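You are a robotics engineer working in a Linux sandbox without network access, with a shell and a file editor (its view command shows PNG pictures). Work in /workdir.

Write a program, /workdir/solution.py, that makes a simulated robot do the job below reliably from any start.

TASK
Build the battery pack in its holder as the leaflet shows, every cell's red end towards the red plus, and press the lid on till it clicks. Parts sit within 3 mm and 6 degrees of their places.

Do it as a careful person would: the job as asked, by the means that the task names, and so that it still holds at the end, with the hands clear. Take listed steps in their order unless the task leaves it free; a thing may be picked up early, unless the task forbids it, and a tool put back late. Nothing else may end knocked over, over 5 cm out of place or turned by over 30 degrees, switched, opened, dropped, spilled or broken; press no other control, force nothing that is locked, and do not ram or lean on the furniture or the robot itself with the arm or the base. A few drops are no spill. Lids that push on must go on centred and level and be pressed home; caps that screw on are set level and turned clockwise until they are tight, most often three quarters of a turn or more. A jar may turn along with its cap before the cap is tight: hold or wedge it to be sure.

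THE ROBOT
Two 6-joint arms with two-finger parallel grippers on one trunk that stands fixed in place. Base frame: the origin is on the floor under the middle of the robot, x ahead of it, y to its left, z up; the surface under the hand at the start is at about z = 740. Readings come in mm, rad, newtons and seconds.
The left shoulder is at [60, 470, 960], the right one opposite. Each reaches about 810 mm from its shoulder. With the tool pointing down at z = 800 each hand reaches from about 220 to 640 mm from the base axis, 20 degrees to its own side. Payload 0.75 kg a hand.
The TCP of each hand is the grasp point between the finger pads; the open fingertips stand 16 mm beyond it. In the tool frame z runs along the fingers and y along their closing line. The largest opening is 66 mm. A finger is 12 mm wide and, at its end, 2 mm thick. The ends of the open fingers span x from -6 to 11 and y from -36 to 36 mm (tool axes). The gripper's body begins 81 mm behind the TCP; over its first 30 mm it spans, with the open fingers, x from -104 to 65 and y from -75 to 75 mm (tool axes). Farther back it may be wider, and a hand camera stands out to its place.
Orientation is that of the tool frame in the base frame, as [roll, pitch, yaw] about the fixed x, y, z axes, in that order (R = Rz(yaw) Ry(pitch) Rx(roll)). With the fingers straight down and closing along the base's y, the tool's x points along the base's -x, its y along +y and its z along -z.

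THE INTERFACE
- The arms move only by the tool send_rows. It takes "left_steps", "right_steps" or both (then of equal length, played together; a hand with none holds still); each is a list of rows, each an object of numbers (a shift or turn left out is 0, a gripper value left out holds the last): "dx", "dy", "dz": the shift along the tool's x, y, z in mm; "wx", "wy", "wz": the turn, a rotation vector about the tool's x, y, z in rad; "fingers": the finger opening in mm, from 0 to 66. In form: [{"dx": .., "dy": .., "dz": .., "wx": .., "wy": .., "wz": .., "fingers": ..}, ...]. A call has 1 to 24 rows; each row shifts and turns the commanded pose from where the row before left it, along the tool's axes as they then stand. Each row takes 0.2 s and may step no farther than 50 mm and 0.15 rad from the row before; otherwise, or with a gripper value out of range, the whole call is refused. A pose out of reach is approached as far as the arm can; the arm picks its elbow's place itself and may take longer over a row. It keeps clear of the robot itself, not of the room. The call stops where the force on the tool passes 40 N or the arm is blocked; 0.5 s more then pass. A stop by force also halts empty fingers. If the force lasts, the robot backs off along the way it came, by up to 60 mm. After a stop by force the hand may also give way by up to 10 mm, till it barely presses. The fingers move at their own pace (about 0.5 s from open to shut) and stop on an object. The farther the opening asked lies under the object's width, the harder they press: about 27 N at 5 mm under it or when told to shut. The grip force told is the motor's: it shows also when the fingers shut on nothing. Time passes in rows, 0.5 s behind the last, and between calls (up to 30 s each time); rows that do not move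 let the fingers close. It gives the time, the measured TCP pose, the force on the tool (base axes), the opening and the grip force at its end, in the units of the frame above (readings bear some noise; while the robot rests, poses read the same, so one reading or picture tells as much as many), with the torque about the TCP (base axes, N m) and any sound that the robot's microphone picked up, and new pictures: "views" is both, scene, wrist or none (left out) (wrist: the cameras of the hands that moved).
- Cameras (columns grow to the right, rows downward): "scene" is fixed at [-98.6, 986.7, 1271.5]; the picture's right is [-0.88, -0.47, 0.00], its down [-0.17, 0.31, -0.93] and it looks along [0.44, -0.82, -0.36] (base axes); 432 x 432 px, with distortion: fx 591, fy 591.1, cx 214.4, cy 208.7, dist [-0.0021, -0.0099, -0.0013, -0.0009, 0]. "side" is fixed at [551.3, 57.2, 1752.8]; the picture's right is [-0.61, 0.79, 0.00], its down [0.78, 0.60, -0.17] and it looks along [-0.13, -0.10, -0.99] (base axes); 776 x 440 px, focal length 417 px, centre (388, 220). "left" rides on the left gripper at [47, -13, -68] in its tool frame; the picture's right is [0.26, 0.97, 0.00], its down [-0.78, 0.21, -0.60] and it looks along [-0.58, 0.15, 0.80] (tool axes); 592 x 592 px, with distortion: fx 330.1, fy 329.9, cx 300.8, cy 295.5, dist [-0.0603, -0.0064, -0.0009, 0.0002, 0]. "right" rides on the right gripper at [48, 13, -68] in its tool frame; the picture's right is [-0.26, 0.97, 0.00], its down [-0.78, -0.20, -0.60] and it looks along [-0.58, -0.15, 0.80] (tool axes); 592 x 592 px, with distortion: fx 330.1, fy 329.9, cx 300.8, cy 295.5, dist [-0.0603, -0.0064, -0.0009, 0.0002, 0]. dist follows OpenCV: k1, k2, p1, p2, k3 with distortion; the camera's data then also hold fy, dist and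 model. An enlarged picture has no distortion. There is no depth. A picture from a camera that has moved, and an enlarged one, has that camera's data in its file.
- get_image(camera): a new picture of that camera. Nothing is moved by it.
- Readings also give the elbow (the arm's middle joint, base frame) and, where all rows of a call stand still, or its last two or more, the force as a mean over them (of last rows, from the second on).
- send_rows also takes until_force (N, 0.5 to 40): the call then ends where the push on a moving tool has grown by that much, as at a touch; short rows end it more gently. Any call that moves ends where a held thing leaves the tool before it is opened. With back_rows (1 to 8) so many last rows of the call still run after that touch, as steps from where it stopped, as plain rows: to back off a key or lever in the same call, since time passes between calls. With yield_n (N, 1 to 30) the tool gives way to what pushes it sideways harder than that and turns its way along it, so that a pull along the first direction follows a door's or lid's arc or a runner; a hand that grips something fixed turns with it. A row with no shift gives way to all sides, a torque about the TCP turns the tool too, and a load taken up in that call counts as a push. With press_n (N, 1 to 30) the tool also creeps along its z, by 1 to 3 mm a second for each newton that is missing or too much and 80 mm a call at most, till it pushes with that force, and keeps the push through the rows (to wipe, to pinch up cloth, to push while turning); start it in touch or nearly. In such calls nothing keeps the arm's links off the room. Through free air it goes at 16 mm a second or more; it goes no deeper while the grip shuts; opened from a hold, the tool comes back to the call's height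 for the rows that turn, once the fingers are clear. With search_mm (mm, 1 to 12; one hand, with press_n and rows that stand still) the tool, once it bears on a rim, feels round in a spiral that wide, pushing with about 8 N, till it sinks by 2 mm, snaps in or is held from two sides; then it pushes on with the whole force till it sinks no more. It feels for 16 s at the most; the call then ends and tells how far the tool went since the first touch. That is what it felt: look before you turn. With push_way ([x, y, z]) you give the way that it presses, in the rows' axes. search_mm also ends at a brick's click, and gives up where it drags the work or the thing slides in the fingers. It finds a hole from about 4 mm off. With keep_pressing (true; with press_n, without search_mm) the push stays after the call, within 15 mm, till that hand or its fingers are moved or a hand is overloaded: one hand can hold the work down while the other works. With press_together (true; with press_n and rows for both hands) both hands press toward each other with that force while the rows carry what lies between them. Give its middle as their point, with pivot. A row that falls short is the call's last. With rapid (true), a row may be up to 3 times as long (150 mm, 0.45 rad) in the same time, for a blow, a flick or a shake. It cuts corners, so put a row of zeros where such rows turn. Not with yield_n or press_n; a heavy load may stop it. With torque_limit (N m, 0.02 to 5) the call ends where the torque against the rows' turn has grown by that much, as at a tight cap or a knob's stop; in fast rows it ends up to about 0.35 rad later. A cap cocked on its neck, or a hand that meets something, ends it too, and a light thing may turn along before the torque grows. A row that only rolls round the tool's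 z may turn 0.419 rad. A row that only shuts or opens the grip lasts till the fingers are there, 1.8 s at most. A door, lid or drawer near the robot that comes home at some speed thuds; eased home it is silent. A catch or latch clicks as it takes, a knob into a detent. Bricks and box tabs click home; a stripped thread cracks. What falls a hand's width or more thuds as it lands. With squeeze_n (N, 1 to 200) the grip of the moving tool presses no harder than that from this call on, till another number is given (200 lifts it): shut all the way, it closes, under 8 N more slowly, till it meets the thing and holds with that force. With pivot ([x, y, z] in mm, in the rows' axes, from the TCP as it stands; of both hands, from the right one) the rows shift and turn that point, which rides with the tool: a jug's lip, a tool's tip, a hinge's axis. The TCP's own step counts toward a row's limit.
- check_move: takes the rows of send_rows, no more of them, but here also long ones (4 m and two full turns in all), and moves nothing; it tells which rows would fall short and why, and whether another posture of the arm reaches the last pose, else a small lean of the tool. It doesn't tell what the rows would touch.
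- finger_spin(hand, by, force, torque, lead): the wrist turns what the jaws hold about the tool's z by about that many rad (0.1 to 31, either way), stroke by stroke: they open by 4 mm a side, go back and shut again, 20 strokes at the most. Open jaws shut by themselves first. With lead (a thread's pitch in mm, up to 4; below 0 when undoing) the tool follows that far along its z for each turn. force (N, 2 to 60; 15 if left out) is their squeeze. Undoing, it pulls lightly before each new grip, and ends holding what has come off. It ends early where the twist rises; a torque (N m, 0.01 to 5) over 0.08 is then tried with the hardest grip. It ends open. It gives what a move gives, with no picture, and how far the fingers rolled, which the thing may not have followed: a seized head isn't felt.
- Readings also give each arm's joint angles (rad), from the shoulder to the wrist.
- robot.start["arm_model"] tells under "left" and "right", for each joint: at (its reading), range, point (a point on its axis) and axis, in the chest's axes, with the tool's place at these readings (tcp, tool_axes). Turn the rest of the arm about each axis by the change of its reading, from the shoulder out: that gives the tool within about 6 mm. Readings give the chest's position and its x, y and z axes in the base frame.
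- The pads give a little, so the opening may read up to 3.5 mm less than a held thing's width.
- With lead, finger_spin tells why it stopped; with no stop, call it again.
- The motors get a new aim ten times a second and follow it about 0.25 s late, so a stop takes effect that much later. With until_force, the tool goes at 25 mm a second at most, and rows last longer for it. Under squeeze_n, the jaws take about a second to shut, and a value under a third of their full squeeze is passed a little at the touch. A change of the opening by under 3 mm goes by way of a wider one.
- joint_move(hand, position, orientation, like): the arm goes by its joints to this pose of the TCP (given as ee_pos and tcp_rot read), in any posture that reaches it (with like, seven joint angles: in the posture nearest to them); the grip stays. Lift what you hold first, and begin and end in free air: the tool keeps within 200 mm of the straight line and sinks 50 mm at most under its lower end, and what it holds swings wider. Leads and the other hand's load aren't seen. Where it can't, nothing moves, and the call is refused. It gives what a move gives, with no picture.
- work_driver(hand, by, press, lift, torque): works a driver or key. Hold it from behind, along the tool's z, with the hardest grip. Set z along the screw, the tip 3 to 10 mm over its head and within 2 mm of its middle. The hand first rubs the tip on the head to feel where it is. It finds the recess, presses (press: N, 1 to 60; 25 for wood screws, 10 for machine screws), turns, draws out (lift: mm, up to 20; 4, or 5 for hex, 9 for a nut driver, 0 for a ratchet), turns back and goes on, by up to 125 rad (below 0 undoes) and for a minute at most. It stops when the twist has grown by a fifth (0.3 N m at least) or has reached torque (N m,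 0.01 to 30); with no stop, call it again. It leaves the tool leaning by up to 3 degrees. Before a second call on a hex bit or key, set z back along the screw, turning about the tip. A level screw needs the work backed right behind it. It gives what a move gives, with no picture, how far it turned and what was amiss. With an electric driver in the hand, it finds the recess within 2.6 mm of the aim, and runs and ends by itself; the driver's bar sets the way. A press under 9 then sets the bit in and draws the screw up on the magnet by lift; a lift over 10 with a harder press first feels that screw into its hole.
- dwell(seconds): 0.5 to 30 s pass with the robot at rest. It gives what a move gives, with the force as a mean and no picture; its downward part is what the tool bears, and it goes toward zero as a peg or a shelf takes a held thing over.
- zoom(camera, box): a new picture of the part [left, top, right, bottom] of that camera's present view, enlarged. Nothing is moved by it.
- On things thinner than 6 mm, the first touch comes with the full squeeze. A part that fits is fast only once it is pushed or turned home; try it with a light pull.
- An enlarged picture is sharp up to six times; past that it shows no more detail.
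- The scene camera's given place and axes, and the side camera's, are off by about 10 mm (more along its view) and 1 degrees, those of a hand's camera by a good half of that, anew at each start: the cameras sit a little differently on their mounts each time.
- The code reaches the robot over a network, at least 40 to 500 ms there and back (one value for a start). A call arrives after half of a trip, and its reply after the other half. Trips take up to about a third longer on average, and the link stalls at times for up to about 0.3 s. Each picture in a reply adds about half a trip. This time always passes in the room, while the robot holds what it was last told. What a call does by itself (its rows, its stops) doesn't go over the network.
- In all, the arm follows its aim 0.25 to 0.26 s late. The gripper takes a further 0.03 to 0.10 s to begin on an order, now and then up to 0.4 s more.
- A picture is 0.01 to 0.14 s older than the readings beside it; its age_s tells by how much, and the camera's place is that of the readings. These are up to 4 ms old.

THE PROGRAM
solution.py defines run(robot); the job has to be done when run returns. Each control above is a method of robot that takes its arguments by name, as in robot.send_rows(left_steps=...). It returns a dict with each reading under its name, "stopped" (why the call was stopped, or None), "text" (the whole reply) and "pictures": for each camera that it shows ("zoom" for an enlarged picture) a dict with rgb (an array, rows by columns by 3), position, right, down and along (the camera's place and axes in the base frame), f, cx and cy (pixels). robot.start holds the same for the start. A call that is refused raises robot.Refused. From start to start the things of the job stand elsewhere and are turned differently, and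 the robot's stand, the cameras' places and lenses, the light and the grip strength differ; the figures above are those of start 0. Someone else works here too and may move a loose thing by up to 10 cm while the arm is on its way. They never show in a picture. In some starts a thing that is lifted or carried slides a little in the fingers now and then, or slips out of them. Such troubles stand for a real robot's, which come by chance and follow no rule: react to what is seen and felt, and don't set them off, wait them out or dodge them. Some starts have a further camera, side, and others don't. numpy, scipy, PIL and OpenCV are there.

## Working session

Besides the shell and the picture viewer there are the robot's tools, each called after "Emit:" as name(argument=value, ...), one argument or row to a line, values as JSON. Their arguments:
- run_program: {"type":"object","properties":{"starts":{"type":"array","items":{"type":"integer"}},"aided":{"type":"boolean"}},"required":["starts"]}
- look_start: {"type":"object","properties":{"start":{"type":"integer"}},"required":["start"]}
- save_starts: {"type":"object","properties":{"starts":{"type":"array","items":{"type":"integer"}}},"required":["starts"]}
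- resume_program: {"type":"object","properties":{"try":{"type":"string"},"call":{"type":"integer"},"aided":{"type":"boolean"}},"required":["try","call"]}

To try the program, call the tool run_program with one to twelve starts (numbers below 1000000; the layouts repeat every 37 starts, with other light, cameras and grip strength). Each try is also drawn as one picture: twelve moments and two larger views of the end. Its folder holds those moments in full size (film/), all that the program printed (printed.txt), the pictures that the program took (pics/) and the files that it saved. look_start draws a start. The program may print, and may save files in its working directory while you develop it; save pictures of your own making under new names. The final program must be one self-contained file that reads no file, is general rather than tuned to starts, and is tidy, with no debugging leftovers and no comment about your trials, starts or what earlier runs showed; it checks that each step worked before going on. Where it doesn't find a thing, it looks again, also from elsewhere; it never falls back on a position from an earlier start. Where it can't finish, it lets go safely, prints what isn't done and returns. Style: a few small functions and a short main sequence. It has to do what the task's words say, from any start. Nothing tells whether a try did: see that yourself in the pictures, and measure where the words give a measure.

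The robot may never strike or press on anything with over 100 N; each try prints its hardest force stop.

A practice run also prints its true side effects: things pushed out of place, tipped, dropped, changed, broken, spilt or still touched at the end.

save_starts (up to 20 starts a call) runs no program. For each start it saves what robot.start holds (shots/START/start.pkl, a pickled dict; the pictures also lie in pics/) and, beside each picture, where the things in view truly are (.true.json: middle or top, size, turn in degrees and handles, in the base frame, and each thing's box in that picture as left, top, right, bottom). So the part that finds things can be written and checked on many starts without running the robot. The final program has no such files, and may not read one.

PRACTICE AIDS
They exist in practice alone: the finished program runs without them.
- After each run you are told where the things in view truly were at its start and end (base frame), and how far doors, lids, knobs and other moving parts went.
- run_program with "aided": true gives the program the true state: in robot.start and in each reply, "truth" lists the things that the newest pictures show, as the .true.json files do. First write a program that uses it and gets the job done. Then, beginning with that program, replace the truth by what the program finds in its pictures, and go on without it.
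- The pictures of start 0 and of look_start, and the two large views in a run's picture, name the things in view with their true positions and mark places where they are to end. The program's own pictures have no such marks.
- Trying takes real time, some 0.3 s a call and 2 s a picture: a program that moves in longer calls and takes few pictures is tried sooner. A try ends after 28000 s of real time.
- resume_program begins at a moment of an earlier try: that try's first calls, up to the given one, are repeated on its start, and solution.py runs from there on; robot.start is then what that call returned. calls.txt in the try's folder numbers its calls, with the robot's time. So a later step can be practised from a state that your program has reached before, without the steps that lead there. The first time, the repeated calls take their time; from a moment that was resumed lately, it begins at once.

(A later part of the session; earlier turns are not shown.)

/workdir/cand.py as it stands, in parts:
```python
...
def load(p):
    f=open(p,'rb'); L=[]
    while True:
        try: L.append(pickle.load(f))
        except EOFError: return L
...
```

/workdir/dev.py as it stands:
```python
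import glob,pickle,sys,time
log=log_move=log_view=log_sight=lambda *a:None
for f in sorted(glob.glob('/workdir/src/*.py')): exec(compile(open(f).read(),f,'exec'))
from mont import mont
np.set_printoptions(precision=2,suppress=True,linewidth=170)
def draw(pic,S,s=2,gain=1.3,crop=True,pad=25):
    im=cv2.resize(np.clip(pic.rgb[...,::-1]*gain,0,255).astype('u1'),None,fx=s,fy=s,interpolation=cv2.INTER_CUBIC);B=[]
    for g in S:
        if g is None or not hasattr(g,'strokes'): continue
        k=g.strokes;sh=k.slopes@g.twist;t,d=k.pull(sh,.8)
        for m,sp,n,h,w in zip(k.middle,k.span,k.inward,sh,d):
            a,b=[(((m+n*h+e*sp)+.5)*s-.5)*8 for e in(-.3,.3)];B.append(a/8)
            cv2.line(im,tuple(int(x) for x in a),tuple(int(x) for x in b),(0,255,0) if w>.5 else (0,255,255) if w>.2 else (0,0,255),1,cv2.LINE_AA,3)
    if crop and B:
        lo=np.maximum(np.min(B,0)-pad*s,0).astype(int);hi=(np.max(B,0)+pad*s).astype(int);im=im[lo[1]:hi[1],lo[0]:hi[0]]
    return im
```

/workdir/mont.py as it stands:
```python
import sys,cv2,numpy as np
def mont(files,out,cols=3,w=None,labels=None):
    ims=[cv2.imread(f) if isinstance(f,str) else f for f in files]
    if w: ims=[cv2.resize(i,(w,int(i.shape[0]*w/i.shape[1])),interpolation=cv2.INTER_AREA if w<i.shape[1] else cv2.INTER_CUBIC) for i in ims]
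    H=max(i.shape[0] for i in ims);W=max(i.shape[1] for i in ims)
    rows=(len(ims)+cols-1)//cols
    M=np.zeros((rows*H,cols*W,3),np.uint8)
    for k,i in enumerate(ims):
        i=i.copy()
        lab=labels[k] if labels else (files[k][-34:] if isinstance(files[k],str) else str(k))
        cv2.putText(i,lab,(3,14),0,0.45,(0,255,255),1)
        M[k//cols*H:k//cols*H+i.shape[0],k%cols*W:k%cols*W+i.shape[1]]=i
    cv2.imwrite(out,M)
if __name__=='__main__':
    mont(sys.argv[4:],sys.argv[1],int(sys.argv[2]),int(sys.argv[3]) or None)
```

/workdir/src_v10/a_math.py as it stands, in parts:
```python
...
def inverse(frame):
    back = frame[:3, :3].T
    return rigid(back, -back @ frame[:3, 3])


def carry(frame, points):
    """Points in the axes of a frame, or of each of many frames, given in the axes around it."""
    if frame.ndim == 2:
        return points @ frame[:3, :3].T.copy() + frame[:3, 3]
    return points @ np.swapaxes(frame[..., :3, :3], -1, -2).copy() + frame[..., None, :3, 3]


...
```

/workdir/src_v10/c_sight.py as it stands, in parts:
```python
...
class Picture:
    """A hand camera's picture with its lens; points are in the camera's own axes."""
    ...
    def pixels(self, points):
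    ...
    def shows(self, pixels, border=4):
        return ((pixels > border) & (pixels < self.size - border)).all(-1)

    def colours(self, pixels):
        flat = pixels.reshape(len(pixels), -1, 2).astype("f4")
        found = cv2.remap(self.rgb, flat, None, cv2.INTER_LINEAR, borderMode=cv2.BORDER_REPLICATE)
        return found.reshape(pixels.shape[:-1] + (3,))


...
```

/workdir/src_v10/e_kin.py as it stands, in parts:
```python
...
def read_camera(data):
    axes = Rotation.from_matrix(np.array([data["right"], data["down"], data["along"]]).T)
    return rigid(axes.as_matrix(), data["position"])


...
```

Emit:
run_program(
  starts=[223,225,226,229,230,234,235,237,244,245,252,257],
)

```text
start 223: the program ran to its end; ended at 1886 s after 1183 calls; force stops 1, the hardest at 40 N; side effects: none; picture: runs/033_start223/film.png
truly, at the start (base frame, mm): grey pack shell middle [418.0, 48.0, 746.0], turned 78.0 degrees; nickel contact plate middle [517.0, 360.0, 755.0], turned -90.0 degrees; nickel contact plate middle [517.0, 320.0, 755.0], turned -90.0 degrees; nickel contact plate middle [517.0, 280.0, 755.0], turned -90.0 degrees; nickel contact plate middle [517.0, 240.0, 755.0], turned -90.0 degrees; green guard board middle [572.0, 300.0, 755.0], turned -90.0 degrees; blue pack connector middle [449.0, 340.0, 749.0], turned -56.0 degrees; white thermal cutout middle [468.0, 191.0, 748.0], turned 153.0 degrees; lithium cell middle [514.0, -187.0, 755.0], turned -92.0 degrees; lithium cell middle [511.0, -271.0, 755.0], turned 88.0 degrees; lithium cell middle [552.0, -188.0, 755.0], turned -92.0 degrees; lithium cell middle [549.0, -272.0, 755.0], turned -92.0 degrees; lithium cell middle [590.0, -190.0, 755.0], turned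 88.0 degrees; lithium cell middle [587.0, -274.0, 755.0], turned -92.0 degrees; lithium cell middle [628.0, -191.0, 755.0], turned 88.0 degrees; lithium cell middle [625.0, -275.0, 755.0], turned -92.0 degrees
truly, at the end (base frame, mm): grey pack shell middle [559.0, 39.0, 754.0], turned -90.0 degrees; nickel contact plate middle [545.0, -64.0, 760.0], turned -90.0 degrees; nickel contact plate middle [544.0, 5.0, 760.0], turned -90.0 degrees; nickel contact plate middle [545.0, 74.0, 760.0], turned -90.0 degrees; nickel contact plate middle [544.0, 143.0, 760.0], turned -89.0 degrees; green guard board middle [589.0, 79.0, 760.0], turned -90.0 degrees; blue pack connector middle [589.0, -6.0, 760.0], turned 90.0 degrees; white thermal cutout middle [589.0, -48.0, 759.0], turned -90.0 degrees; lithium cell middle [567.0, 40.0, 760.0], turned -90.0 degrees; lithium cell middle [567.0, 108.0, 760.0], turned -90.0 degrees; lithium cell middle [566.0, -30.0, 760.0], turned -90.0 degrees; lithium cell middle [545.0, 108.0, 760.0], turned -90.0 degrees; lithium cell middle [523.0, 108.0, 760.0], turned -90.0 degrees; lithium cell middle [544.0, 39.0, 760.0], turned -90.0 degrees; lithium cell middle [522.0, 39.0, 760.0], turned -90.0 degrees; lithium cell middle [545.0, -30.0, 760.0], turned -90.0 degrees
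The pack is built and its lid has clicked.

start 225: the program ran to its end; ended at 1628 s after 1059 calls; force stops 0; side effects: none; picture: runs/033_start225/film.png
truly, at the start (base frame, mm): grey pack shell middle [359.0, -57.0, 746.0], turned -90.0 degrees; nickel contact plate middle [409.0, 221.0, 755.0], turned -85.0 degrees; nickel contact plate middle [413.0, 181.0, 755.0], turned -85.0 degrees; nickel contact plate middle [416.0, 142.0, 755.0], turned -85.0 degrees; nickel contact plate middle [420.0, 102.0, 755.0], turned -85.0 degrees; green guard board middle [469.0, 166.0, 755.0], turned -85.0 degrees; blue pack connector middle [567.0, 266.0, 749.0], turned 133.0 degrees; white thermal cutout middle [614.0, -27.0, 748.0], turned 27.0 degrees; lithium cell middle [482.0, -322.0, 755.0], turned -97.0 degrees; lithium cell middle [472.0, -406.0, 755.0], turned 83.0 degrees; lithium cell middle [520.0, -327.0, 755.0], turned -97.0 degrees; lithium cell middle [510.0, -410.0, 755.0], turned -97.0 degrees; lithium cell middle [557.0, -331.0, 755.0], turned 83.0 degrees; lithium cell middle [547.0, -415.0, 755.0], turned -97.0 degrees; lithium cell middle [595.0, -336.0, 755.0], turned 83.0 degrees; lithium cell middle [585.0, -419.0, 755.0], turned -97.0 degrees
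truly, at the end (base frame, mm): grey pack shell middle [509.0, -109.0, 754.0], turned -90.0 degrees; nickel contact plate middle [495.0, -75.0, 760.0], turned -90.0 degrees; nickel contact plate middle [495.0, -6.0, 760.0], turned -90.0 degrees; nickel contact plate middle [495.0, -144.0, 760.0], turned -90.0 degrees; green guard board middle [539.0, -70.0, 760.0], turned -90.0 degrees; blue pack connector middle [538.0, -155.0, 760.0], turned 90.0 degrees; white thermal cutout middle [539.0, -198.0, 759.0], turned 90.0 degrees; lithium cell middle [517.0, -178.0, 760.0], turned -90.0 degrees; lithium cell middle [517.0, -40.0, 760.0], turned -90.0 degrees; lithium cell middle [517.0, -109.0, 760.0], turned -90.0 degrees; lithium cell middle [494.0, -109.0, 760.0], turned -90.0 degrees; lithium cell middle [495.0, -40.0, 760.0], turned -90.0 degrees; lithium cell middle [494.0, -178.0, 760.0], turned -90.0 degrees; lithium cell middle [472.0, -109.0, 760.0], turned -90.0 degrees; lithium cell middle [473.0, -41.0, 760.0], turned -90.0 degrees; lithium cell middle [472.0, -179.0, 760.0], turned -90.0 degrees
The pack is built and its lid has clicked.

start 226: the program ran to its end; ended at 1861 s after 1173 calls; force stops 1, the hardest at 40 N; side effects: none; picture: runs/033_start226/film.png
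truly, at the start (base frame, mm): grey pack shell middle [390.0, 61.0, 746.0], turned -90.0 degrees; nickel contact plate middle [406.0, 386.0, 755.0], turned -92.0 degrees; nickel contact plate middle [404.0, 346.0, 755.0], turned -92.0 degrees; nickel contact plate middle [403.0, 306.0, 755.0], turned -92.0 degrees; nickel contact plate middle [401.0, 266.0, 755.0], turned -92.0 degrees; green guard board middle [458.0, 323.0, 755.0], turned -92.0 degrees; blue pack connector middle [659.0, 140.0, 749.0], turned -86.0 degrees; white thermal cutout middle [679.0, 221.0, 748.0], turned -46.0 degrees; lithium cell middle [371.0, -146.0, 755.0], turned -78.0 degrees; lithium cell middle [388.0, -228.0, 755.0], turned 102.0 degrees; lithium cell middle [408.0, -138.0, 755.0], turned -78.0 degrees; lithium cell middle [425.0, -220.0, 755.0], turned -78.0 degrees; lithium cell middle [445.0, -130.0, 755.0], turned 102.0 degrees; lithium cell middle [462.0, -213.0, 755.0], turned -78.0 degrees; lithium cell middle [483.0, -123.0, 755.0], turned 102.0 degrees; lithium cell middle [500.0, -205.0, 755.0], turned -78.0 degrees
truly, at the end (base frame, mm): grey pack shell middle [559.0, 89.0, 754.0], turned -90.0 degrees; nickel contact plate middle [545.0, -14.0, 760.0], turned -90.0 degrees; nickel contact plate middle [545.0, 55.0, 760.0], turned -90.0 degrees; nickel contact plate middle [545.0, 124.0, 760.0], turned -90.0 degrees; nickel contact plate middle [545.0, 193.0, 760.0], turned -90.0 degrees; green guard board middle [589.0, 129.0, 760.0], turned -90.0 degrees; blue pack connector middle [589.0, 44.0, 760.0], turned -90.0 degrees; white thermal cutout middle [589.0, 1.0, 759.0], turned -90.0 degrees; lithium cell middle [567.0, 158.0, 760.0], turned -90.0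 degrees; lithium cell middle [567.0, 20.0, 760.0], turned -90.0 degrees; lithium cell middle [567.0, 89.0, 760.0], turned -90.0 degrees; lithium cell middle [522.0, 158.0, 760.0], turned -90.0 degrees; lithium cell middle [545.0, 20.0, 760.0], turned -90.0 degrees; lithium cell middle [545.0, 89.0, 760.0], turned -90.0 degrees; lithium cell middle [522.0, 20.0, 760.0], turned -90.0 degrees; lithium cell middle [522.0, 89.0, 760.0], turned -90.0 degrees
The pack is built and its lid has clicked.

start 229: the program ran to its end; ended at 1872 s after 1241 calls; force stops 0; side effects: none; picture: runs/033_start229/film.png
truly, at the start (base frame, mm): grey pack shell middle [362.0, 30.0, 746.0], turned -87.0 degrees; nickel contact plate middle [481.0, 344.0, 755.0], turned -90.0 degrees; nickel contact plate middle [481.0, 304.0, 755.0], turned -90.0 degrees; nickel contact plate middle [481.0, 264.0, 755.0], turned -90.0 degrees; nickel contact plate middle [481.0, 224.0, 755.0], turned -90.0 degrees; green guard board middle [536.0, 284.0, 755.0], turned -90.0 degrees; blue pack connector middle [307.0, 243.0, 749.0], turned 51.0 degrees; white thermal cutout middle [327.0, 183.0, 748.0], turned 146.0 degrees; lithium cell middle [423.0, -161.0, 755.0], turned -92.0 degrees; lithium cell middle [420.0, -245.0, 755.0], turned 88.0 degrees; lithium cell middle [461.0, -162.0, 755.0], turned -92.0 degrees; lithium cell middle [458.0, -246.0, 755.0], turned -92.0 degrees; lithium cell middle [499.0, -163.0, 755.0], turned 88.0 degrees; lithium cell middle [496.0, -247.0, 755.0], turned -92.0 degrees; lithium cell middle [537.0, -164.0, 755.0], turned 88.0 degrees; lithium cell middle [534.0, -248.0, 755.0], turned -92.0 degrees
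truly, at the end (base frame, mm): grey pack shell middle [509.0, 39.0, 754.0], turned -90.0 degrees; nickel contact plate middle [494.0, -64.0, 760.0], turned -90.0 degrees; nickel contact plate middle [494.0, 5.0, 760.0], turned -91.0 degrees; nickel contact plate middle [494.0, 74.0, 760.0], turned -90.0 degrees; green guard board middle [539.0, 80.0, 760.0], turned -90.0 degrees; blue pack connector middle [539.0, -7.0, 760.0], turned 89.0 degrees; white thermal cutout middle [539.0, -49.0, 759.0], turned -90.0 degrees; lithium cell middle [473.0, -29.0, 760.0], turned -90.0 degrees; lithium cell middle [517.0, 40.0, 760.0], turned -90.0 degrees; lithium cell middle [516.0, 108.0, 760.0], turned -90.0 degrees; lithium cell middle [494.0, -30.0, 760.0], turned -90.0 degrees; lithium cell middle [495.0, 40.0, 760.0], turned -90.0 degrees; lithium cell middle [516.0, -30.0, 760.0], turned -90.0 degrees; lithium cell middle [472.0, 40.0, 760.0], turned -90.0 degrees; lithium cell middle [472.0, 109.0, 760.0], turned -90.0 degrees; lithium cell middle [495.0, 109.0, 760.0], turned -90.0 degrees
Trying again: the cell is not in the hand
Trying again: the cell is no longer where it was
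Trying again: the fingers did not get down
Trying again: no cell was found within reach
Trying again: the fingers did not get down
Trying again: the cell is no longer where it was
The pack is built and its lid has clicked.

start 230: the program ran to its end; ended at 1565 s after 1082 calls; force stops 0; side effects: none; picture: runs/033_start230/film.png
truly, at the start (base frame, mm): grey pack shell middle [349.0, 145.0, 746.0], turned 75.0 degrees; nickel contact plate middle [527.0, 413.0, 755.0], turned -100.0 degrees; nickel contact plate middle [520.0, 374.0, 755.0], turned -100.0 degrees; nickel contact plate middle [513.0, 334.0, 755.0], turned -100.0 degrees; nickel contact plate middle [506.0, 295.0, 755.0], turned -100.0 degrees; green guard board middle [571.0, 344.0, 755.0], turned -100.0 degrees; blue pack connector middle [331.0, -19.0, 749.0], turned 27.0 degrees; white thermal cutout middle [333.0, 366.0, 748.0], turned -147.0 degrees; lithium cell middle [389.0, -110.0, 755.0], turned -91.0 degrees; lithium cell middle [387.0, -194.0, 755.0], turned 89.0 degrees; lithium cell middle [427.0, -111.0, 755.0], turned -91.0 degrees; lithium cell middle [425.0, -195.0, 755.0], turned -91.0 degrees; lithium cell middle [465.0, -111.0, 755.0], turned 89.0 degrees; lithium cell middle [463.0, -195.0, 755.0], turned -91.0 degrees; lithium cell middle [503.0, -112.0, 755.0], turned 89.0 degrees; lithium cell middle [501.0, -196.0, 755.0], turned -91.0 degrees
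truly, at the end (base frame, mm): grey pack shell middle [509.0, 89.0, 754.0], turned -90.0 degrees; nickel contact plate middle [495.0, 124.0, 760.0], turned -90.0 degrees; nickel contact plate middle [495.0, 193.0, 760.0], turned -90.0 degrees; nickel contact plate middle [495.0, -14.0, 760.0], turned -91.0 degrees; nickel contact plate middle [495.0, 55.0, 760.0], turned -91.0 degrees; green guard board middle [539.0, 129.0, 760.0], turned -90.0 degrees; blue pack connector middle [538.0, 43.0, 760.0], turned 90.0 degrees; white thermal cutout middle [539.0, 1.0, 759.0], turned -90.0 degrees; lithium cell middle [517.0, 158.0, 760.0], turned -90.0 degrees; lithium cell middle [517.0, 20.0, 760.0], turned -90.0 degrees; lithium cell middle [517.0, 89.0, 760.0], turned -90.0 degrees; lithium cell middle [495.0, 20.0, 760.0], turned -90.0 degrees; lithium cell middle [495.0, 158.0, 760.0], turned -90.0 degrees; lithium cell middle [473.0, 90.0, 760.0], turned -90.0 degrees; lithium cell middle [472.0, 158.0, 760.0], turned -90.0 degrees; lithium cell middle [472.0, 20.0, 760.0], turned -90.0 degrees
Trying again: the cell is not in the hand
The pack is built and its lid has clicked.

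start 234: the program ran to its end; ended at 1522 s after 1003 calls; force stops 0; side effects: none; picture: runs/033_start234/film.png
truly, at the start (base frame, mm): grey pack shell middle [320.0, 77.0, 746.0], turned -88.0 degrees; nickel contact plate middle [415.0, 378.0, 755.0], turned -90.0 degrees; nickel contact plate middle [415.0, 338.0, 755.0], turned -90.0 degrees; nickel contact plate middle [415.0, 298.0, 755.0], turned -90.0 degrees; nickel contact plate middle [415.0, 258.0, 755.0], turned -90.0 degrees; green guard board middle [470.0, 318.0, 755.0], turned -90.0 degrees; blue pack connector middle [308.0, 318.0, 749.0], turned -107.0 degrees; white thermal cutout middle [502.0, 204.0, 748.0], turned 167.0 degrees; lithium cell middle [326.0, -173.0, 755.0], turned -98.0 degrees; lithium cell middle [314.0, -256.0, 755.0], turned 82.0 degrees; lithium cell middle [363.0, -178.0, 755.0], turned -98.0 degrees; lithium cell middle [352.0, -261.0, 755.0], turned -98.0 degrees; lithium cell middle [401.0, -183.0, 755.0], turned 82.0 degrees; lithium cell middle [390.0, -266.0, 755.0], turned -98.0 degrees; lithium cell middle [438.0, -188.0, 755.0], turned 82.0 degrees; lithium cell middle [427.0, -272.0, 755.0], turned -98.0 degrees
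truly, at the end (base frame, mm): grey pack shell middle [459.0, 40.0, 754.0], turned -90.0 degrees; nickel contact plate middle [444.0, -64.0, 760.0], turned -90.0 degrees; nickel contact plate middle [445.0, 5.0, 760.0], turned -90.0 degrees; nickel contact plate middle [444.0, 143.0, 760.0], turned -90.0 degrees; nickel contact plate middle [445.0, 74.0, 760.0], turned -90.0 degrees; green guard board middle [489.0, 80.0, 760.0], turned -90.0 degrees; blue pack connector middle [489.0, -6.0, 760.0], turned -90.0 degrees; white thermal cutout middle [489.0, -49.0, 759.0], turned 90.0 degrees; lithium cell middle [467.0, 109.0, 760.0], turned -90.0 degrees; lithium cell middle [467.0, 40.0, 760.0], turned -90.0 degrees; lithium cell middle [445.0, 40.0, 760.0], turned -90.0 degrees; lithium cell middle [422.0, 40.0, 760.0], turned -90.0 degrees; lithium cell middle [467.0, -29.0, 760.0], turned -90.0 degrees; lithium cell middle [423.0, 109.0, 760.0], turned -90.0 degrees; lithium cell middle [445.0, 109.0, 760.0], turned -90.0 degrees; lithium cell middle [422.0, -30.0, 760.0], turned -90.0 degrees
Trying again: the shell is no longer where it was
The pack is built and its lid has clicked.

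start 235: the program ran to its end; ended at 1619 s after 952 calls; force stops 0; side effects: none; picture: runs/033_start235/film.png
truly, at the start (base frame, mm): grey pack shell middle [361.0, 5.0, 746.0], turned -85.0 degrees; nickel contact plate middle [471.0, 296.0, 755.0], turned -90.0 degrees; nickel contact plate middle [471.0, 256.0, 755.0], turned -90.0 degrees; nickel contact plate middle [471.0, 216.0, 755.0], turned -90.0 degrees; nickel contact plate middle [470.0, 176.0, 755.0], turned -90.0 degrees; green guard board middle [526.0, 236.0, 755.0], turned -90.0 degrees; blue pack connector middle [400.0, 275.0, 749.0], turned 127.0 degrees; white thermal cutout middle [370.0, 339.0, 748.0], turned -176.0 degrees; lithium cell middle [369.0, -186.0, 755.0], turned -115.0 degrees; lithium cell middle [334.0, -262.0, 755.0], turned 65.0 degrees; lithium cell middle [404.0, -202.0, 755.0], turned -115.0 degrees; lithium cell middle [368.0, -278.0, 755.0], turned -115.0 degrees; lithium cell middle [438.0, -219.0, 755.0], turned 65.0 degrees; lithium cell middle [402.0, -295.0, 755.0], turned -115.0 degrees; lithium cell middle [472.0, -235.0, 755.0], turned 65.0 degrees; lithium cell middle [437.0, -311.0, 755.0], turned -115.0 degrees
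truly, at the end (base frame, mm): grey pack shell middle [509.0, -9.0, 754.0], turned -90.0 degrees; nickel contact plate middle [495.0, -113.0, 760.0], turned -90.0 degrees; nickel contact plate middle [495.0, -44.0, 760.0], turned -90.0 degrees; nickel contact plate middle [494.0, 25.0, 760.0], turned -90.0 degrees; nickel contact plate middle [495.0, 94.0, 760.0], turned -90.0 degrees; green guard board middle [539.0, 30.0, 760.0], turned -90.0 degrees; blue pack connector middle [539.0, -55.0, 760.0], turned -90.0 degrees; white thermal cutout middle [539.0, -97.0, 759.0], turned -90.0 degrees; lithium cell middle [495.0, 59.0, 760.0], turned -90.0 degrees; lithium cell middle [516.0, 59.0, 760.0], turned -90.0 degrees; lithium cell middle [517.0, -9.0, 760.0], turned -90.0 degrees; lithium cell middle [472.0, -78.0, 760.0], turned -90.0 degrees; lithium cell middle [517.0, -79.0, 760.0], turned -90.0 degrees; lithium cell middle [472.0, -10.0, 760.0], turned -90.0 degrees; lithium cell middle [494.0, -10.0, 760.0], turned -90.0 degrees; lithium cell middle [472.0, 60.0, 760.0], turned -90.0 degrees
The pack is built and its lid has clicked.

start 237: the program ran to its end; ended at 1558 s after 962 calls; force stops 1, the hardest at 41 N; side effects: none; picture: runs/033_start237/film.png
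truly, at the start (base frame, mm): grey pack shell middle [307.0, -26.0, 746.0], turned -87.0 degrees; nickel contact plate middle [419.0, 270.0, 755.0], turned -97.0 degrees; nickel contact plate middle [414.0, 230.0, 755.0], turned -97.0 degrees; nickel contact plate middle [409.0, 191.0, 755.0], turned -97.0 degrees; nickel contact plate middle [404.0, 151.0, 755.0], turned -97.0 degrees; green guard board middle [466.0, 204.0, 755.0], turned -97.0 degrees; blue pack connector middle [540.0, 61.0, 749.0], turned 27.0 degrees; white thermal cutout middle [329.0, 192.0, 748.0], turned 74.0 degrees; lithium cell middle [290.0, -271.0, 755.0], turned -94.0 degrees; lithium cell middle [284.0, -355.0, 755.0], turned 86.0 degrees; lithium cell middle [328.0, -274.0, 755.0], turned -94.0 degrees; lithium cell middle [322.0, -357.0, 755.0], turned -94.0 degrees; lithium cell middle [366.0, -276.0, 755.0], turned 86.0 degrees; lithium cell middle [360.0, -360.0, 755.0], turned -94.0 degrees; lithium cell middle [404.0, -279.0, 755.0], turned 86.0 degrees; lithium cell middle [398.0, -363.0, 755.0], turned -94.0 degrees
truly, at the end (base frame, mm): grey pack shell middle [459.0, -60.0, 754.0], turned -90.0 degrees; nickel contact plate middle [445.0, -94.0, 760.0], turned -90.0 degrees; nickel contact plate middle [444.0, -163.0, 760.0], turned -90.0 degrees; nickel contact plate middle [444.0, 44.0, 760.0], turned -90.0 degrees; nickel contact plate middle [445.0, -25.0, 760.0], turned -90.0 degrees; green guard board middle [489.0, -20.0, 760.0], turned -90.0 degrees; blue pack connector middle [489.0, -105.0, 760.0], turned 89.0 degrees; white thermal cutout middle [489.0, -148.0, 759.0], turned 90.0 degrees; lithium cell middle [422.0, -128.0, 760.0], turned -90.0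 degrees; lithium cell middle [467.0, 10.0, 760.0], turned -90.0 degrees; lithium cell middle [422.0, 10.0, 760.0], turned -90.0 degrees; lithium cell middle [423.0, -59.0, 760.0], turned -90.0 degrees; lithium cell middle [467.0, -59.0, 760.0], turned -90.0 degrees; lithium cell middle [445.0, -128.0, 760.0], turned -90.0 degrees; lithium cell middle [445.0, 10.0, 760.0], turned -90.0 degrees; lithium cell middle [445.0, -59.0, 760.0], turned -90.0 degrees
The pack is built and its lid has clicked.

start 244: the program ran to its end; ended at 1550 s after 998 calls; force stops 0; side effects: none; picture: runs/033_start244/film.png
truly, at the start (base frame, mm): grey pack shell middle [367.0, 16.0, 746.0], turned -87.0 degrees; nickel contact plate middle [478.0, 294.0, 755.0], turned -85.0 degrees; nickel contact plate middle [481.0, 254.0, 755.0], turned -85.0 degrees; nickel contact plate middle [484.0, 214.0, 755.0], turned -85.0 degrees; nickel contact plate middle [487.0, 174.0, 755.0], turned -85.0 degrees; green guard board middle [537.0, 238.0, 755.0], turned -85.0 degrees; blue pack connector middle [507.0, 362.0, 749.0], turned 89.0 degrees; white thermal cutout middle [337.0, 235.0, 748.0], turned 115.0 degrees; lithium cell middle [426.0, -208.0, 755.0], turned -98.0 degrees; lithium cell middle [414.0, -291.0, 755.0], turned 82.0 degrees; lithium cell middle [463.0, -214.0, 755.0], turned -98.0 degrees; lithium cell middle [451.0, -297.0, 755.0], turned -98.0 degrees; lithium cell middle [501.0, -219.0, 755.0], turned 82.0 degrees; lithium cell middle [489.0, -302.0, 755.0], turned -98.0 degrees; lithium cell middle [539.0, -225.0, 755.0], turned 82.0 degrees; lithium cell middle [527.0, -308.0, 755.0], turned -98.0 degrees
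truly, at the end (base frame, mm): grey pack shell middle [509.0, -10.0, 754.0], turned -90.0 degrees; nickel contact plate middle [495.0, -114.0, 760.0], turned -90.0 degrees; nickel contact plate middle [495.0, -45.0, 760.0], turned -89.0 degrees; nickel contact plate middle [495.0, 24.0, 760.0], turned -90.0 degrees; nickel contact plate middle [495.0, 93.0, 760.0], turned -90.0 degrees; green guard board middle [539.0, 30.0, 760.0], turned -90.0 degrees; blue pack connector middle [539.0, -56.0, 760.0], turned 90.0 degrees; lithium cell middle [517.0, -10.0, 760.0], turned -90.0 degrees; lithium cell middle [517.0, 59.0, 760.0], turned -90.0 degrees; lithium cell middle [516.0, -79.0, 760.0], turned -90.0 degrees; lithium cell middle [473.0, -80.0, 760.0], turned -90.0 degrees; lithium cell middle [494.0, 59.0, 760.0], turned -90.0 degrees; lithium cell middle [495.0, -80.0, 760.0], turned -90.0 degrees; lithium cell middle [472.0, 59.0, 760.0], turned -90.0 degrees; lithium cell middle [472.0, -11.0, 760.0], turned -90.0 degrees; lithium cell middle [495.0, -10.0, 760.0], turned -90.0 degrees
Trying again: the cutout is no longer where it was
The pack is built and its lid has clicked.

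start 245: the program ran to its end; ended at 1357 s after 946 calls; force stops 0; side effects: none; picture: runs/033_start245/film.png
truly, at the start (base frame, mm): grey pack shell middle [293.0, -109.0, 746.0], turned -89.0 degrees; nickel contact plate middle [376.0, 219.0, 755.0], turned -95.0 degrees; nickel contact plate middle [372.0, 179.0, 755.0], turned -95.0 degrees; nickel contact plate middle [368.0, 139.0, 755.0], turned -95.0 degrees; nickel contact plate middle [364.0, 99.0, 755.0], turned -95.0 degrees; green guard board middle [425.0, 154.0, 755.0], turned -95.0 degrees; blue pack connector middle [268.0, 110.0, 749.0], turned -78.0 degrees; white thermal cutout middle [286.0, 40.0, 748.0], turned 140.0 degrees; lithium cell middle [361.0, -329.0, 755.0], turned -83.0 degrees; lithium cell middle [371.0, -413.0, 755.0], turned 97.0 degrees; lithium cell middle [399.0, -325.0, 755.0], turned -83.0 degrees; lithium cell middle [409.0, -408.0, 755.0], turned -83.0 degrees; lithium cell middle [437.0, -320.0, 755.0], turned 97.0 degrees; lithium cell middle [447.0, -404.0, 755.0], turned -83.0 degrees; lithium cell middle [475.0, -316.0, 755.0], turned 97.0 degrees; lithium cell middle [484.0, -399.0, 755.0], turned -83.0 degrees
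truly, at the end (base frame, mm): grey pack shell middle [459.0, -110.0, 754.0], turned -90.0 degrees; nickel contact plate middle [445.0, -75.0, 760.0], turned -90.0 degrees; nickel contact plate middle [444.0, -144.0, 760.0], turned -90.0 degrees; nickel contact plate middle [445.0, -6.0, 760.0], turned -90.0 degrees; green guard board middle [489.0, -70.0, 760.0], turned -90.0 degrees; blue pack connector middle [489.0, -156.0, 760.0], turned -90.0 degrees; white thermal cutout middle [489.0, -198.0, 759.0], turned 90.0 degrees; lithium cell middle [423.0, -41.0, 760.0], turned -90.0 degrees; lithium cell middle [467.0, -40.0, 760.0], turned -90.0 degrees; lithium cell middle [466.0, -179.0, 760.0], turned -90.0 degrees; lithium cell middle [422.0, -178.0, 760.0], turned -90.0 degrees; lithium cell middle [467.0, -109.0, 760.0], turned -90.0 degrees; lithium cell middle [445.0, -178.0, 760.0], turned -90.0 degrees; lithium cell middle [445.0, -40.0, 760.0], turned -90.0 degrees; lithium cell middle [422.0, -109.0, 760.0], turned -90.0 degrees; lithium cell middle [445.0, -110.0, 760.0], turned -90.0 degrees
The pack is built and its lid has clicked.

start 252: the program ran to its end; ended at 1521 s after 956 calls; force stops 1, the hardest at 40 N; side effects: none; picture: runs/033_start252/film.png
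truly, at the start (base frame, mm): grey pack shell middle [317.0, 85.0, 746.0], turned -86.0 degrees; nickel contact plate middle [417.0, 360.0, 755.0], turned -90.0 degrees; nickel contact plate middle [417.0, 320.0, 755.0], turned -90.0 degrees; nickel contact plate middle [417.0, 280.0, 755.0], turned -90.0 degrees; nickel contact plate middle [417.0, 240.0, 755.0], turned -90.0 degrees; green guard board middle [472.0, 300.0, 755.0], turned -90.0 degrees; blue pack connector middle [298.0, 283.0, 749.0], turned -166.0 degrees; white thermal cutout middle [355.0, 327.0, 748.0], turned 103.0 degrees; lithium cell middle [269.0, -197.0, 755.0], turned -85.0 degrees; lithium cell middle [276.0, -281.0, 755.0], turned 95.0 degrees; lithium cell middle [307.0, -194.0, 755.0], turned -85.0 degrees; lithium cell middle [314.0, -278.0, 755.0], turned -85.0 degrees; lithium cell middle [345.0, -191.0, 755.0], turned 95.0 degrees; lithium cell middle [351.0, -275.0, 755.0], turned -85.0 degrees; lithium cell middle [383.0, -188.0, 755.0], turned 95.0 degrees; lithium cell middle [389.0, -272.0, 755.0], turned -85.0 degrees
truly, at the end (base frame, mm): grey pack shell middle [459.0, 39.0, 754.0], turned -90.0 degrees; nickel contact plate middle [445.0, -64.0, 760.0], turned -90.0 degrees; nickel contact plate middle [445.0, 5.0, 760.0], turned -90.0 degrees; green guard board middle [489.0, 80.0, 760.0], turned -90.0 degrees; blue pack connector middle [489.0, -6.0, 760.0], turned -90.0 degrees; lithium cell middle [422.0, -30.0, 760.0], turned -90.0 degrees; lithium cell middle [445.0, 40.0, 760.0], turned -90.0 degrees; lithium cell middle [466.0, 109.0, 760.0], turned -90.0 degrees; lithium cell middle [423.0, 40.0, 760.0], turned -90.0 degrees; lithium cell middle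 [467.0, -29.0, 760.0], turned -90.0 degrees; lithium cell middle [422.0, 109.0, 760.0], turned -90.0 degrees; lithium cell middle [467.0, 40.0, 760.0], turned -90.0 degrees; lithium cell middle [445.0, -29.0, 760.0], turned -90.0 degrees; lithium cell middle [445.0, 109.0, 760.0], turned -90.0 degrees; black pack lid middle [455.0, 39.0, 769.0], turned -90.0 degrees; black charger box middle [295.0, -410.0, 758.0], turned -87.0 degrees
The pack is built and its lid has clicked.

start 257: the program ran to its end; ended at 1670 s after 1169 calls; force stops 0; side effects: none; picture: runs/033_start257/film.png
truly, at the start (base frame, mm): grey pack shell middle [365.0, -40.0, 746.0], turned 74.0 degrees; nickel contact plate middle [401.0, 309.0, 755.0], turned -95.0 degrees; nickel contact plate middle [398.0, 269.0, 755.0], turned -95.0 degrees; nickel contact plate middle [395.0, 229.0, 755.0], turned -95.0 degrees; nickel contact plate middle [391.0, 189.0, 755.0], turned -95.0 degrees; green guard board middle [451.0, 244.0, 755.0], turned -95.0 degrees; blue pack connector middle [298.0, 229.0, 749.0], turned -19.0 degrees; white thermal cutout middle [313.0, 332.0, 748.0], turned 171.0 degrees; lithium cell middle [424.0, -239.0, 755.0], turned -88.0 degrees; lithium cell middle [427.0, -323.0, 755.0], turned 92.0 degrees; lithium cell middle [462.0, -238.0, 755.0], turned -88.0 degrees; lithium cell middle [465.0, -322.0, 755.0], turned -88.0 degrees; lithium cell middle [500.0, -237.0, 755.0], turned 92.0 degrees; lithium cell middle [503.0, -321.0, 755.0], turned -88.0 degrees; lithium cell middle [538.0, -235.0, 755.0], turned 92.0 degrees; lithium cell middle [541.0, -319.0, 755.0], turned -88.0 degrees
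truly, at the end (base frame, mm): grey pack shell middle [509.0, -9.0, 754.0], turned -90.0 degrees; nickel contact plate middle [495.0, -43.0, 760.0], turned -90.0 degrees; nickel contact plate middle [495.0, 25.0, 760.0], turned -90.0 degrees; nickel contact plate middle [495.0, -113.0, 760.0], turned -90.0 degrees; nickel contact plate middle [494.0, 95.0, 760.0], turned -90.0 degrees; green guard board middle [539.0, 30.0, 760.0], turned -90.0 degrees; blue pack connector middle [539.0, -55.0, 760.0], turned 90.0 degrees; white thermal cutout middle [539.0, -97.0, 759.0], turned -90.0 degrees; lithium cell middle [495.0, -9.0, 760.0], turned -90.0 degrees; lithium cell middle [517.0, 61.0, 760.0], turned -90.0 degrees; lithium cell middle [516.0, -78.0, 760.0], turned -90.0 degrees; lithium cell middle [495.0, -77.0, 760.0], turned -90.0 degrees; lithium cell middle [517.0, -9.0, 760.0], turned -90.0 degrees; lithium cell middle [473.0, -9.0, 760.0], turned -90.0 degrees; lithium cell middle [495.0, 61.0, 760.0], turned -90.0 degrees; lithium cell middle [473.0, -78.0, 760.0], turned -90.0 degrees
The pack is built and its lid has clicked.
```

```bash
cd /workdir; cp solution.py tmp/solution_033.py; ls runs/033_start229 runs/033_start229/film; ls runs/033_start229/pics | tail -6; tail -12 runs/033_start229/calls.txt | cut -c1-200
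```

```text
runs/033_start229:
calls.txt
film
film.png
pics
printed.txt
solution.py

runs/033_start229/film:
00_0s.png
01_59s.png
02_101s.png
03_180s.png
04_297s.png
05_463s.png
06_634s.png
07_869s.png
08_1082s.png
09_1334s.png
10_1562s.png
11_1872s.png
978_right.json
978_right.png
992_right.json
992_right.png
997_right.json
997_right.png
1230 1845.7 s send_rows
1231 1849.5 s send_rows
1232 1853.4 s send_rows
1233 1857.3 s send_rows
1234 1858.3 s send_rows
1235 1859.8 s send_rows
1236 1861.9 s send_rows
1237 1863.5 s send_rows
1238 1864.6 s dwell
1239 1864.7 s get_image
1240 1870.7 s send_rows
1241 1871.8 s send_rows
```

View /workdir/runs/033_start229/film.png

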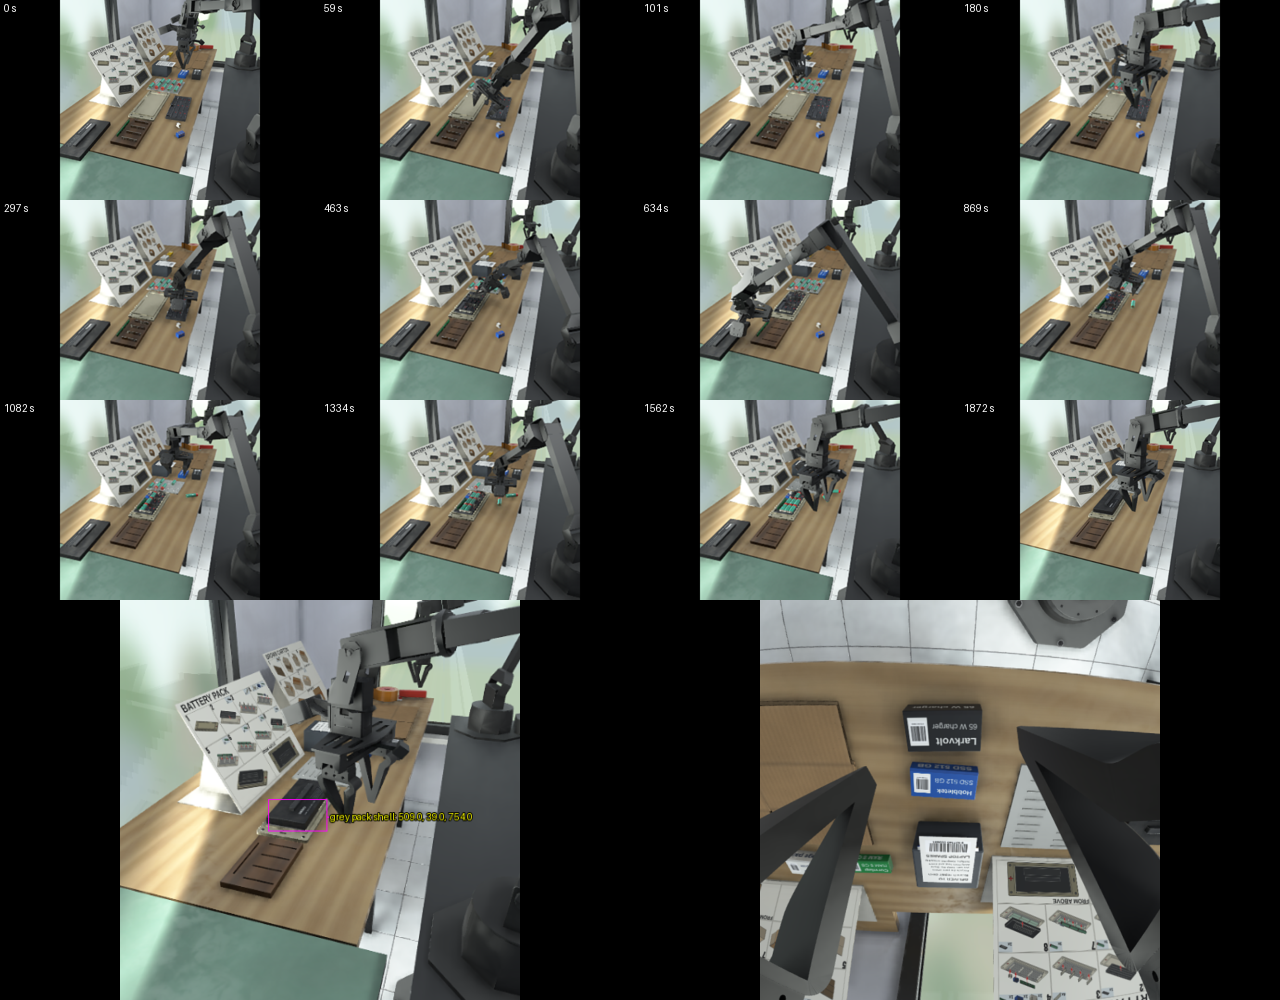

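```bash
cd /workdir && cat > d12.py <<'E'
import glob,cv2,numpy as np,json,re,sys
from dev import *
H={223:(559,39),225:(509,-109),226:(559,89),229:(509,39),230:(509,89),234:(459,40),235:(509,-9),237:(459,-60),244:(509,-10),245:(459,-110),252:(459,39),257:(509,-9)}
def ortho(f,c,z):
    d=json.load(open(f[:-4]+'.json')); d=d.get('camera',d) if isinstance(d.get('camera'),dict) else d
    d['rgb']=cv2.imread(f)[...,::-1]; P=Picture(d); C=read_camera(d)
    u,v=np.meshgrid(np.arange(150,-150,-.75),np.arange(85,-85,-.75)); pts=carry(inverse(C),np.stack([c[0]+v,c[1]+u,0*u+z],-1)); px=P.pixels(pts)
    ok=P.shows(px)&(pts[...,2]>20); return (P.colours(px)*ok[...,None]).astype('u1')[...,::-1].copy()
A=[];B=[];S=[]
for s,c in H.items():
    F=sorted(glob.glob(f'runs/033_start{s}/pics/*_[lr]*t.png'),key=lambda f:int(re.search(r'pics/(\d+)',f)[1]))
    best=None
    for f in F[-32:]:
        im=ortho(f,c,765); b,g,r=im.astype(int).transpose(2,0,1); sc=((g-r>35)&(g>70)).sum()+3*((r-g>70)).sum()
        if best is None or sc>best[0]: best=sc,im,f
    for L,im in((A,best[1]),(B,ortho(F[-1],c,772))):
        cv2.putText(im,str(s),(4,18),0,.6,(0,255,255),2); L.append(im)
    e=cv2.imread(sorted(glob.glob(f'runs/033_start{s}/film/11_*.png'))[0]); e=cv2.resize(e,(330,330),interpolation=cv2.INTER_AREA); cv2.putText(e,str(s),(4,18),0,.6,(0,0,255),2); S.append(e)
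for n,L,k in(('a',A,3),('b',B,3),('s',S,4)): cv2.imwrite(f'tmp/end_{n}.png',np.vstack([np.hstack(L[i:i+k]) for i in range(0,12,k)]))
E
python d12.py
```

```text
(no output)
```

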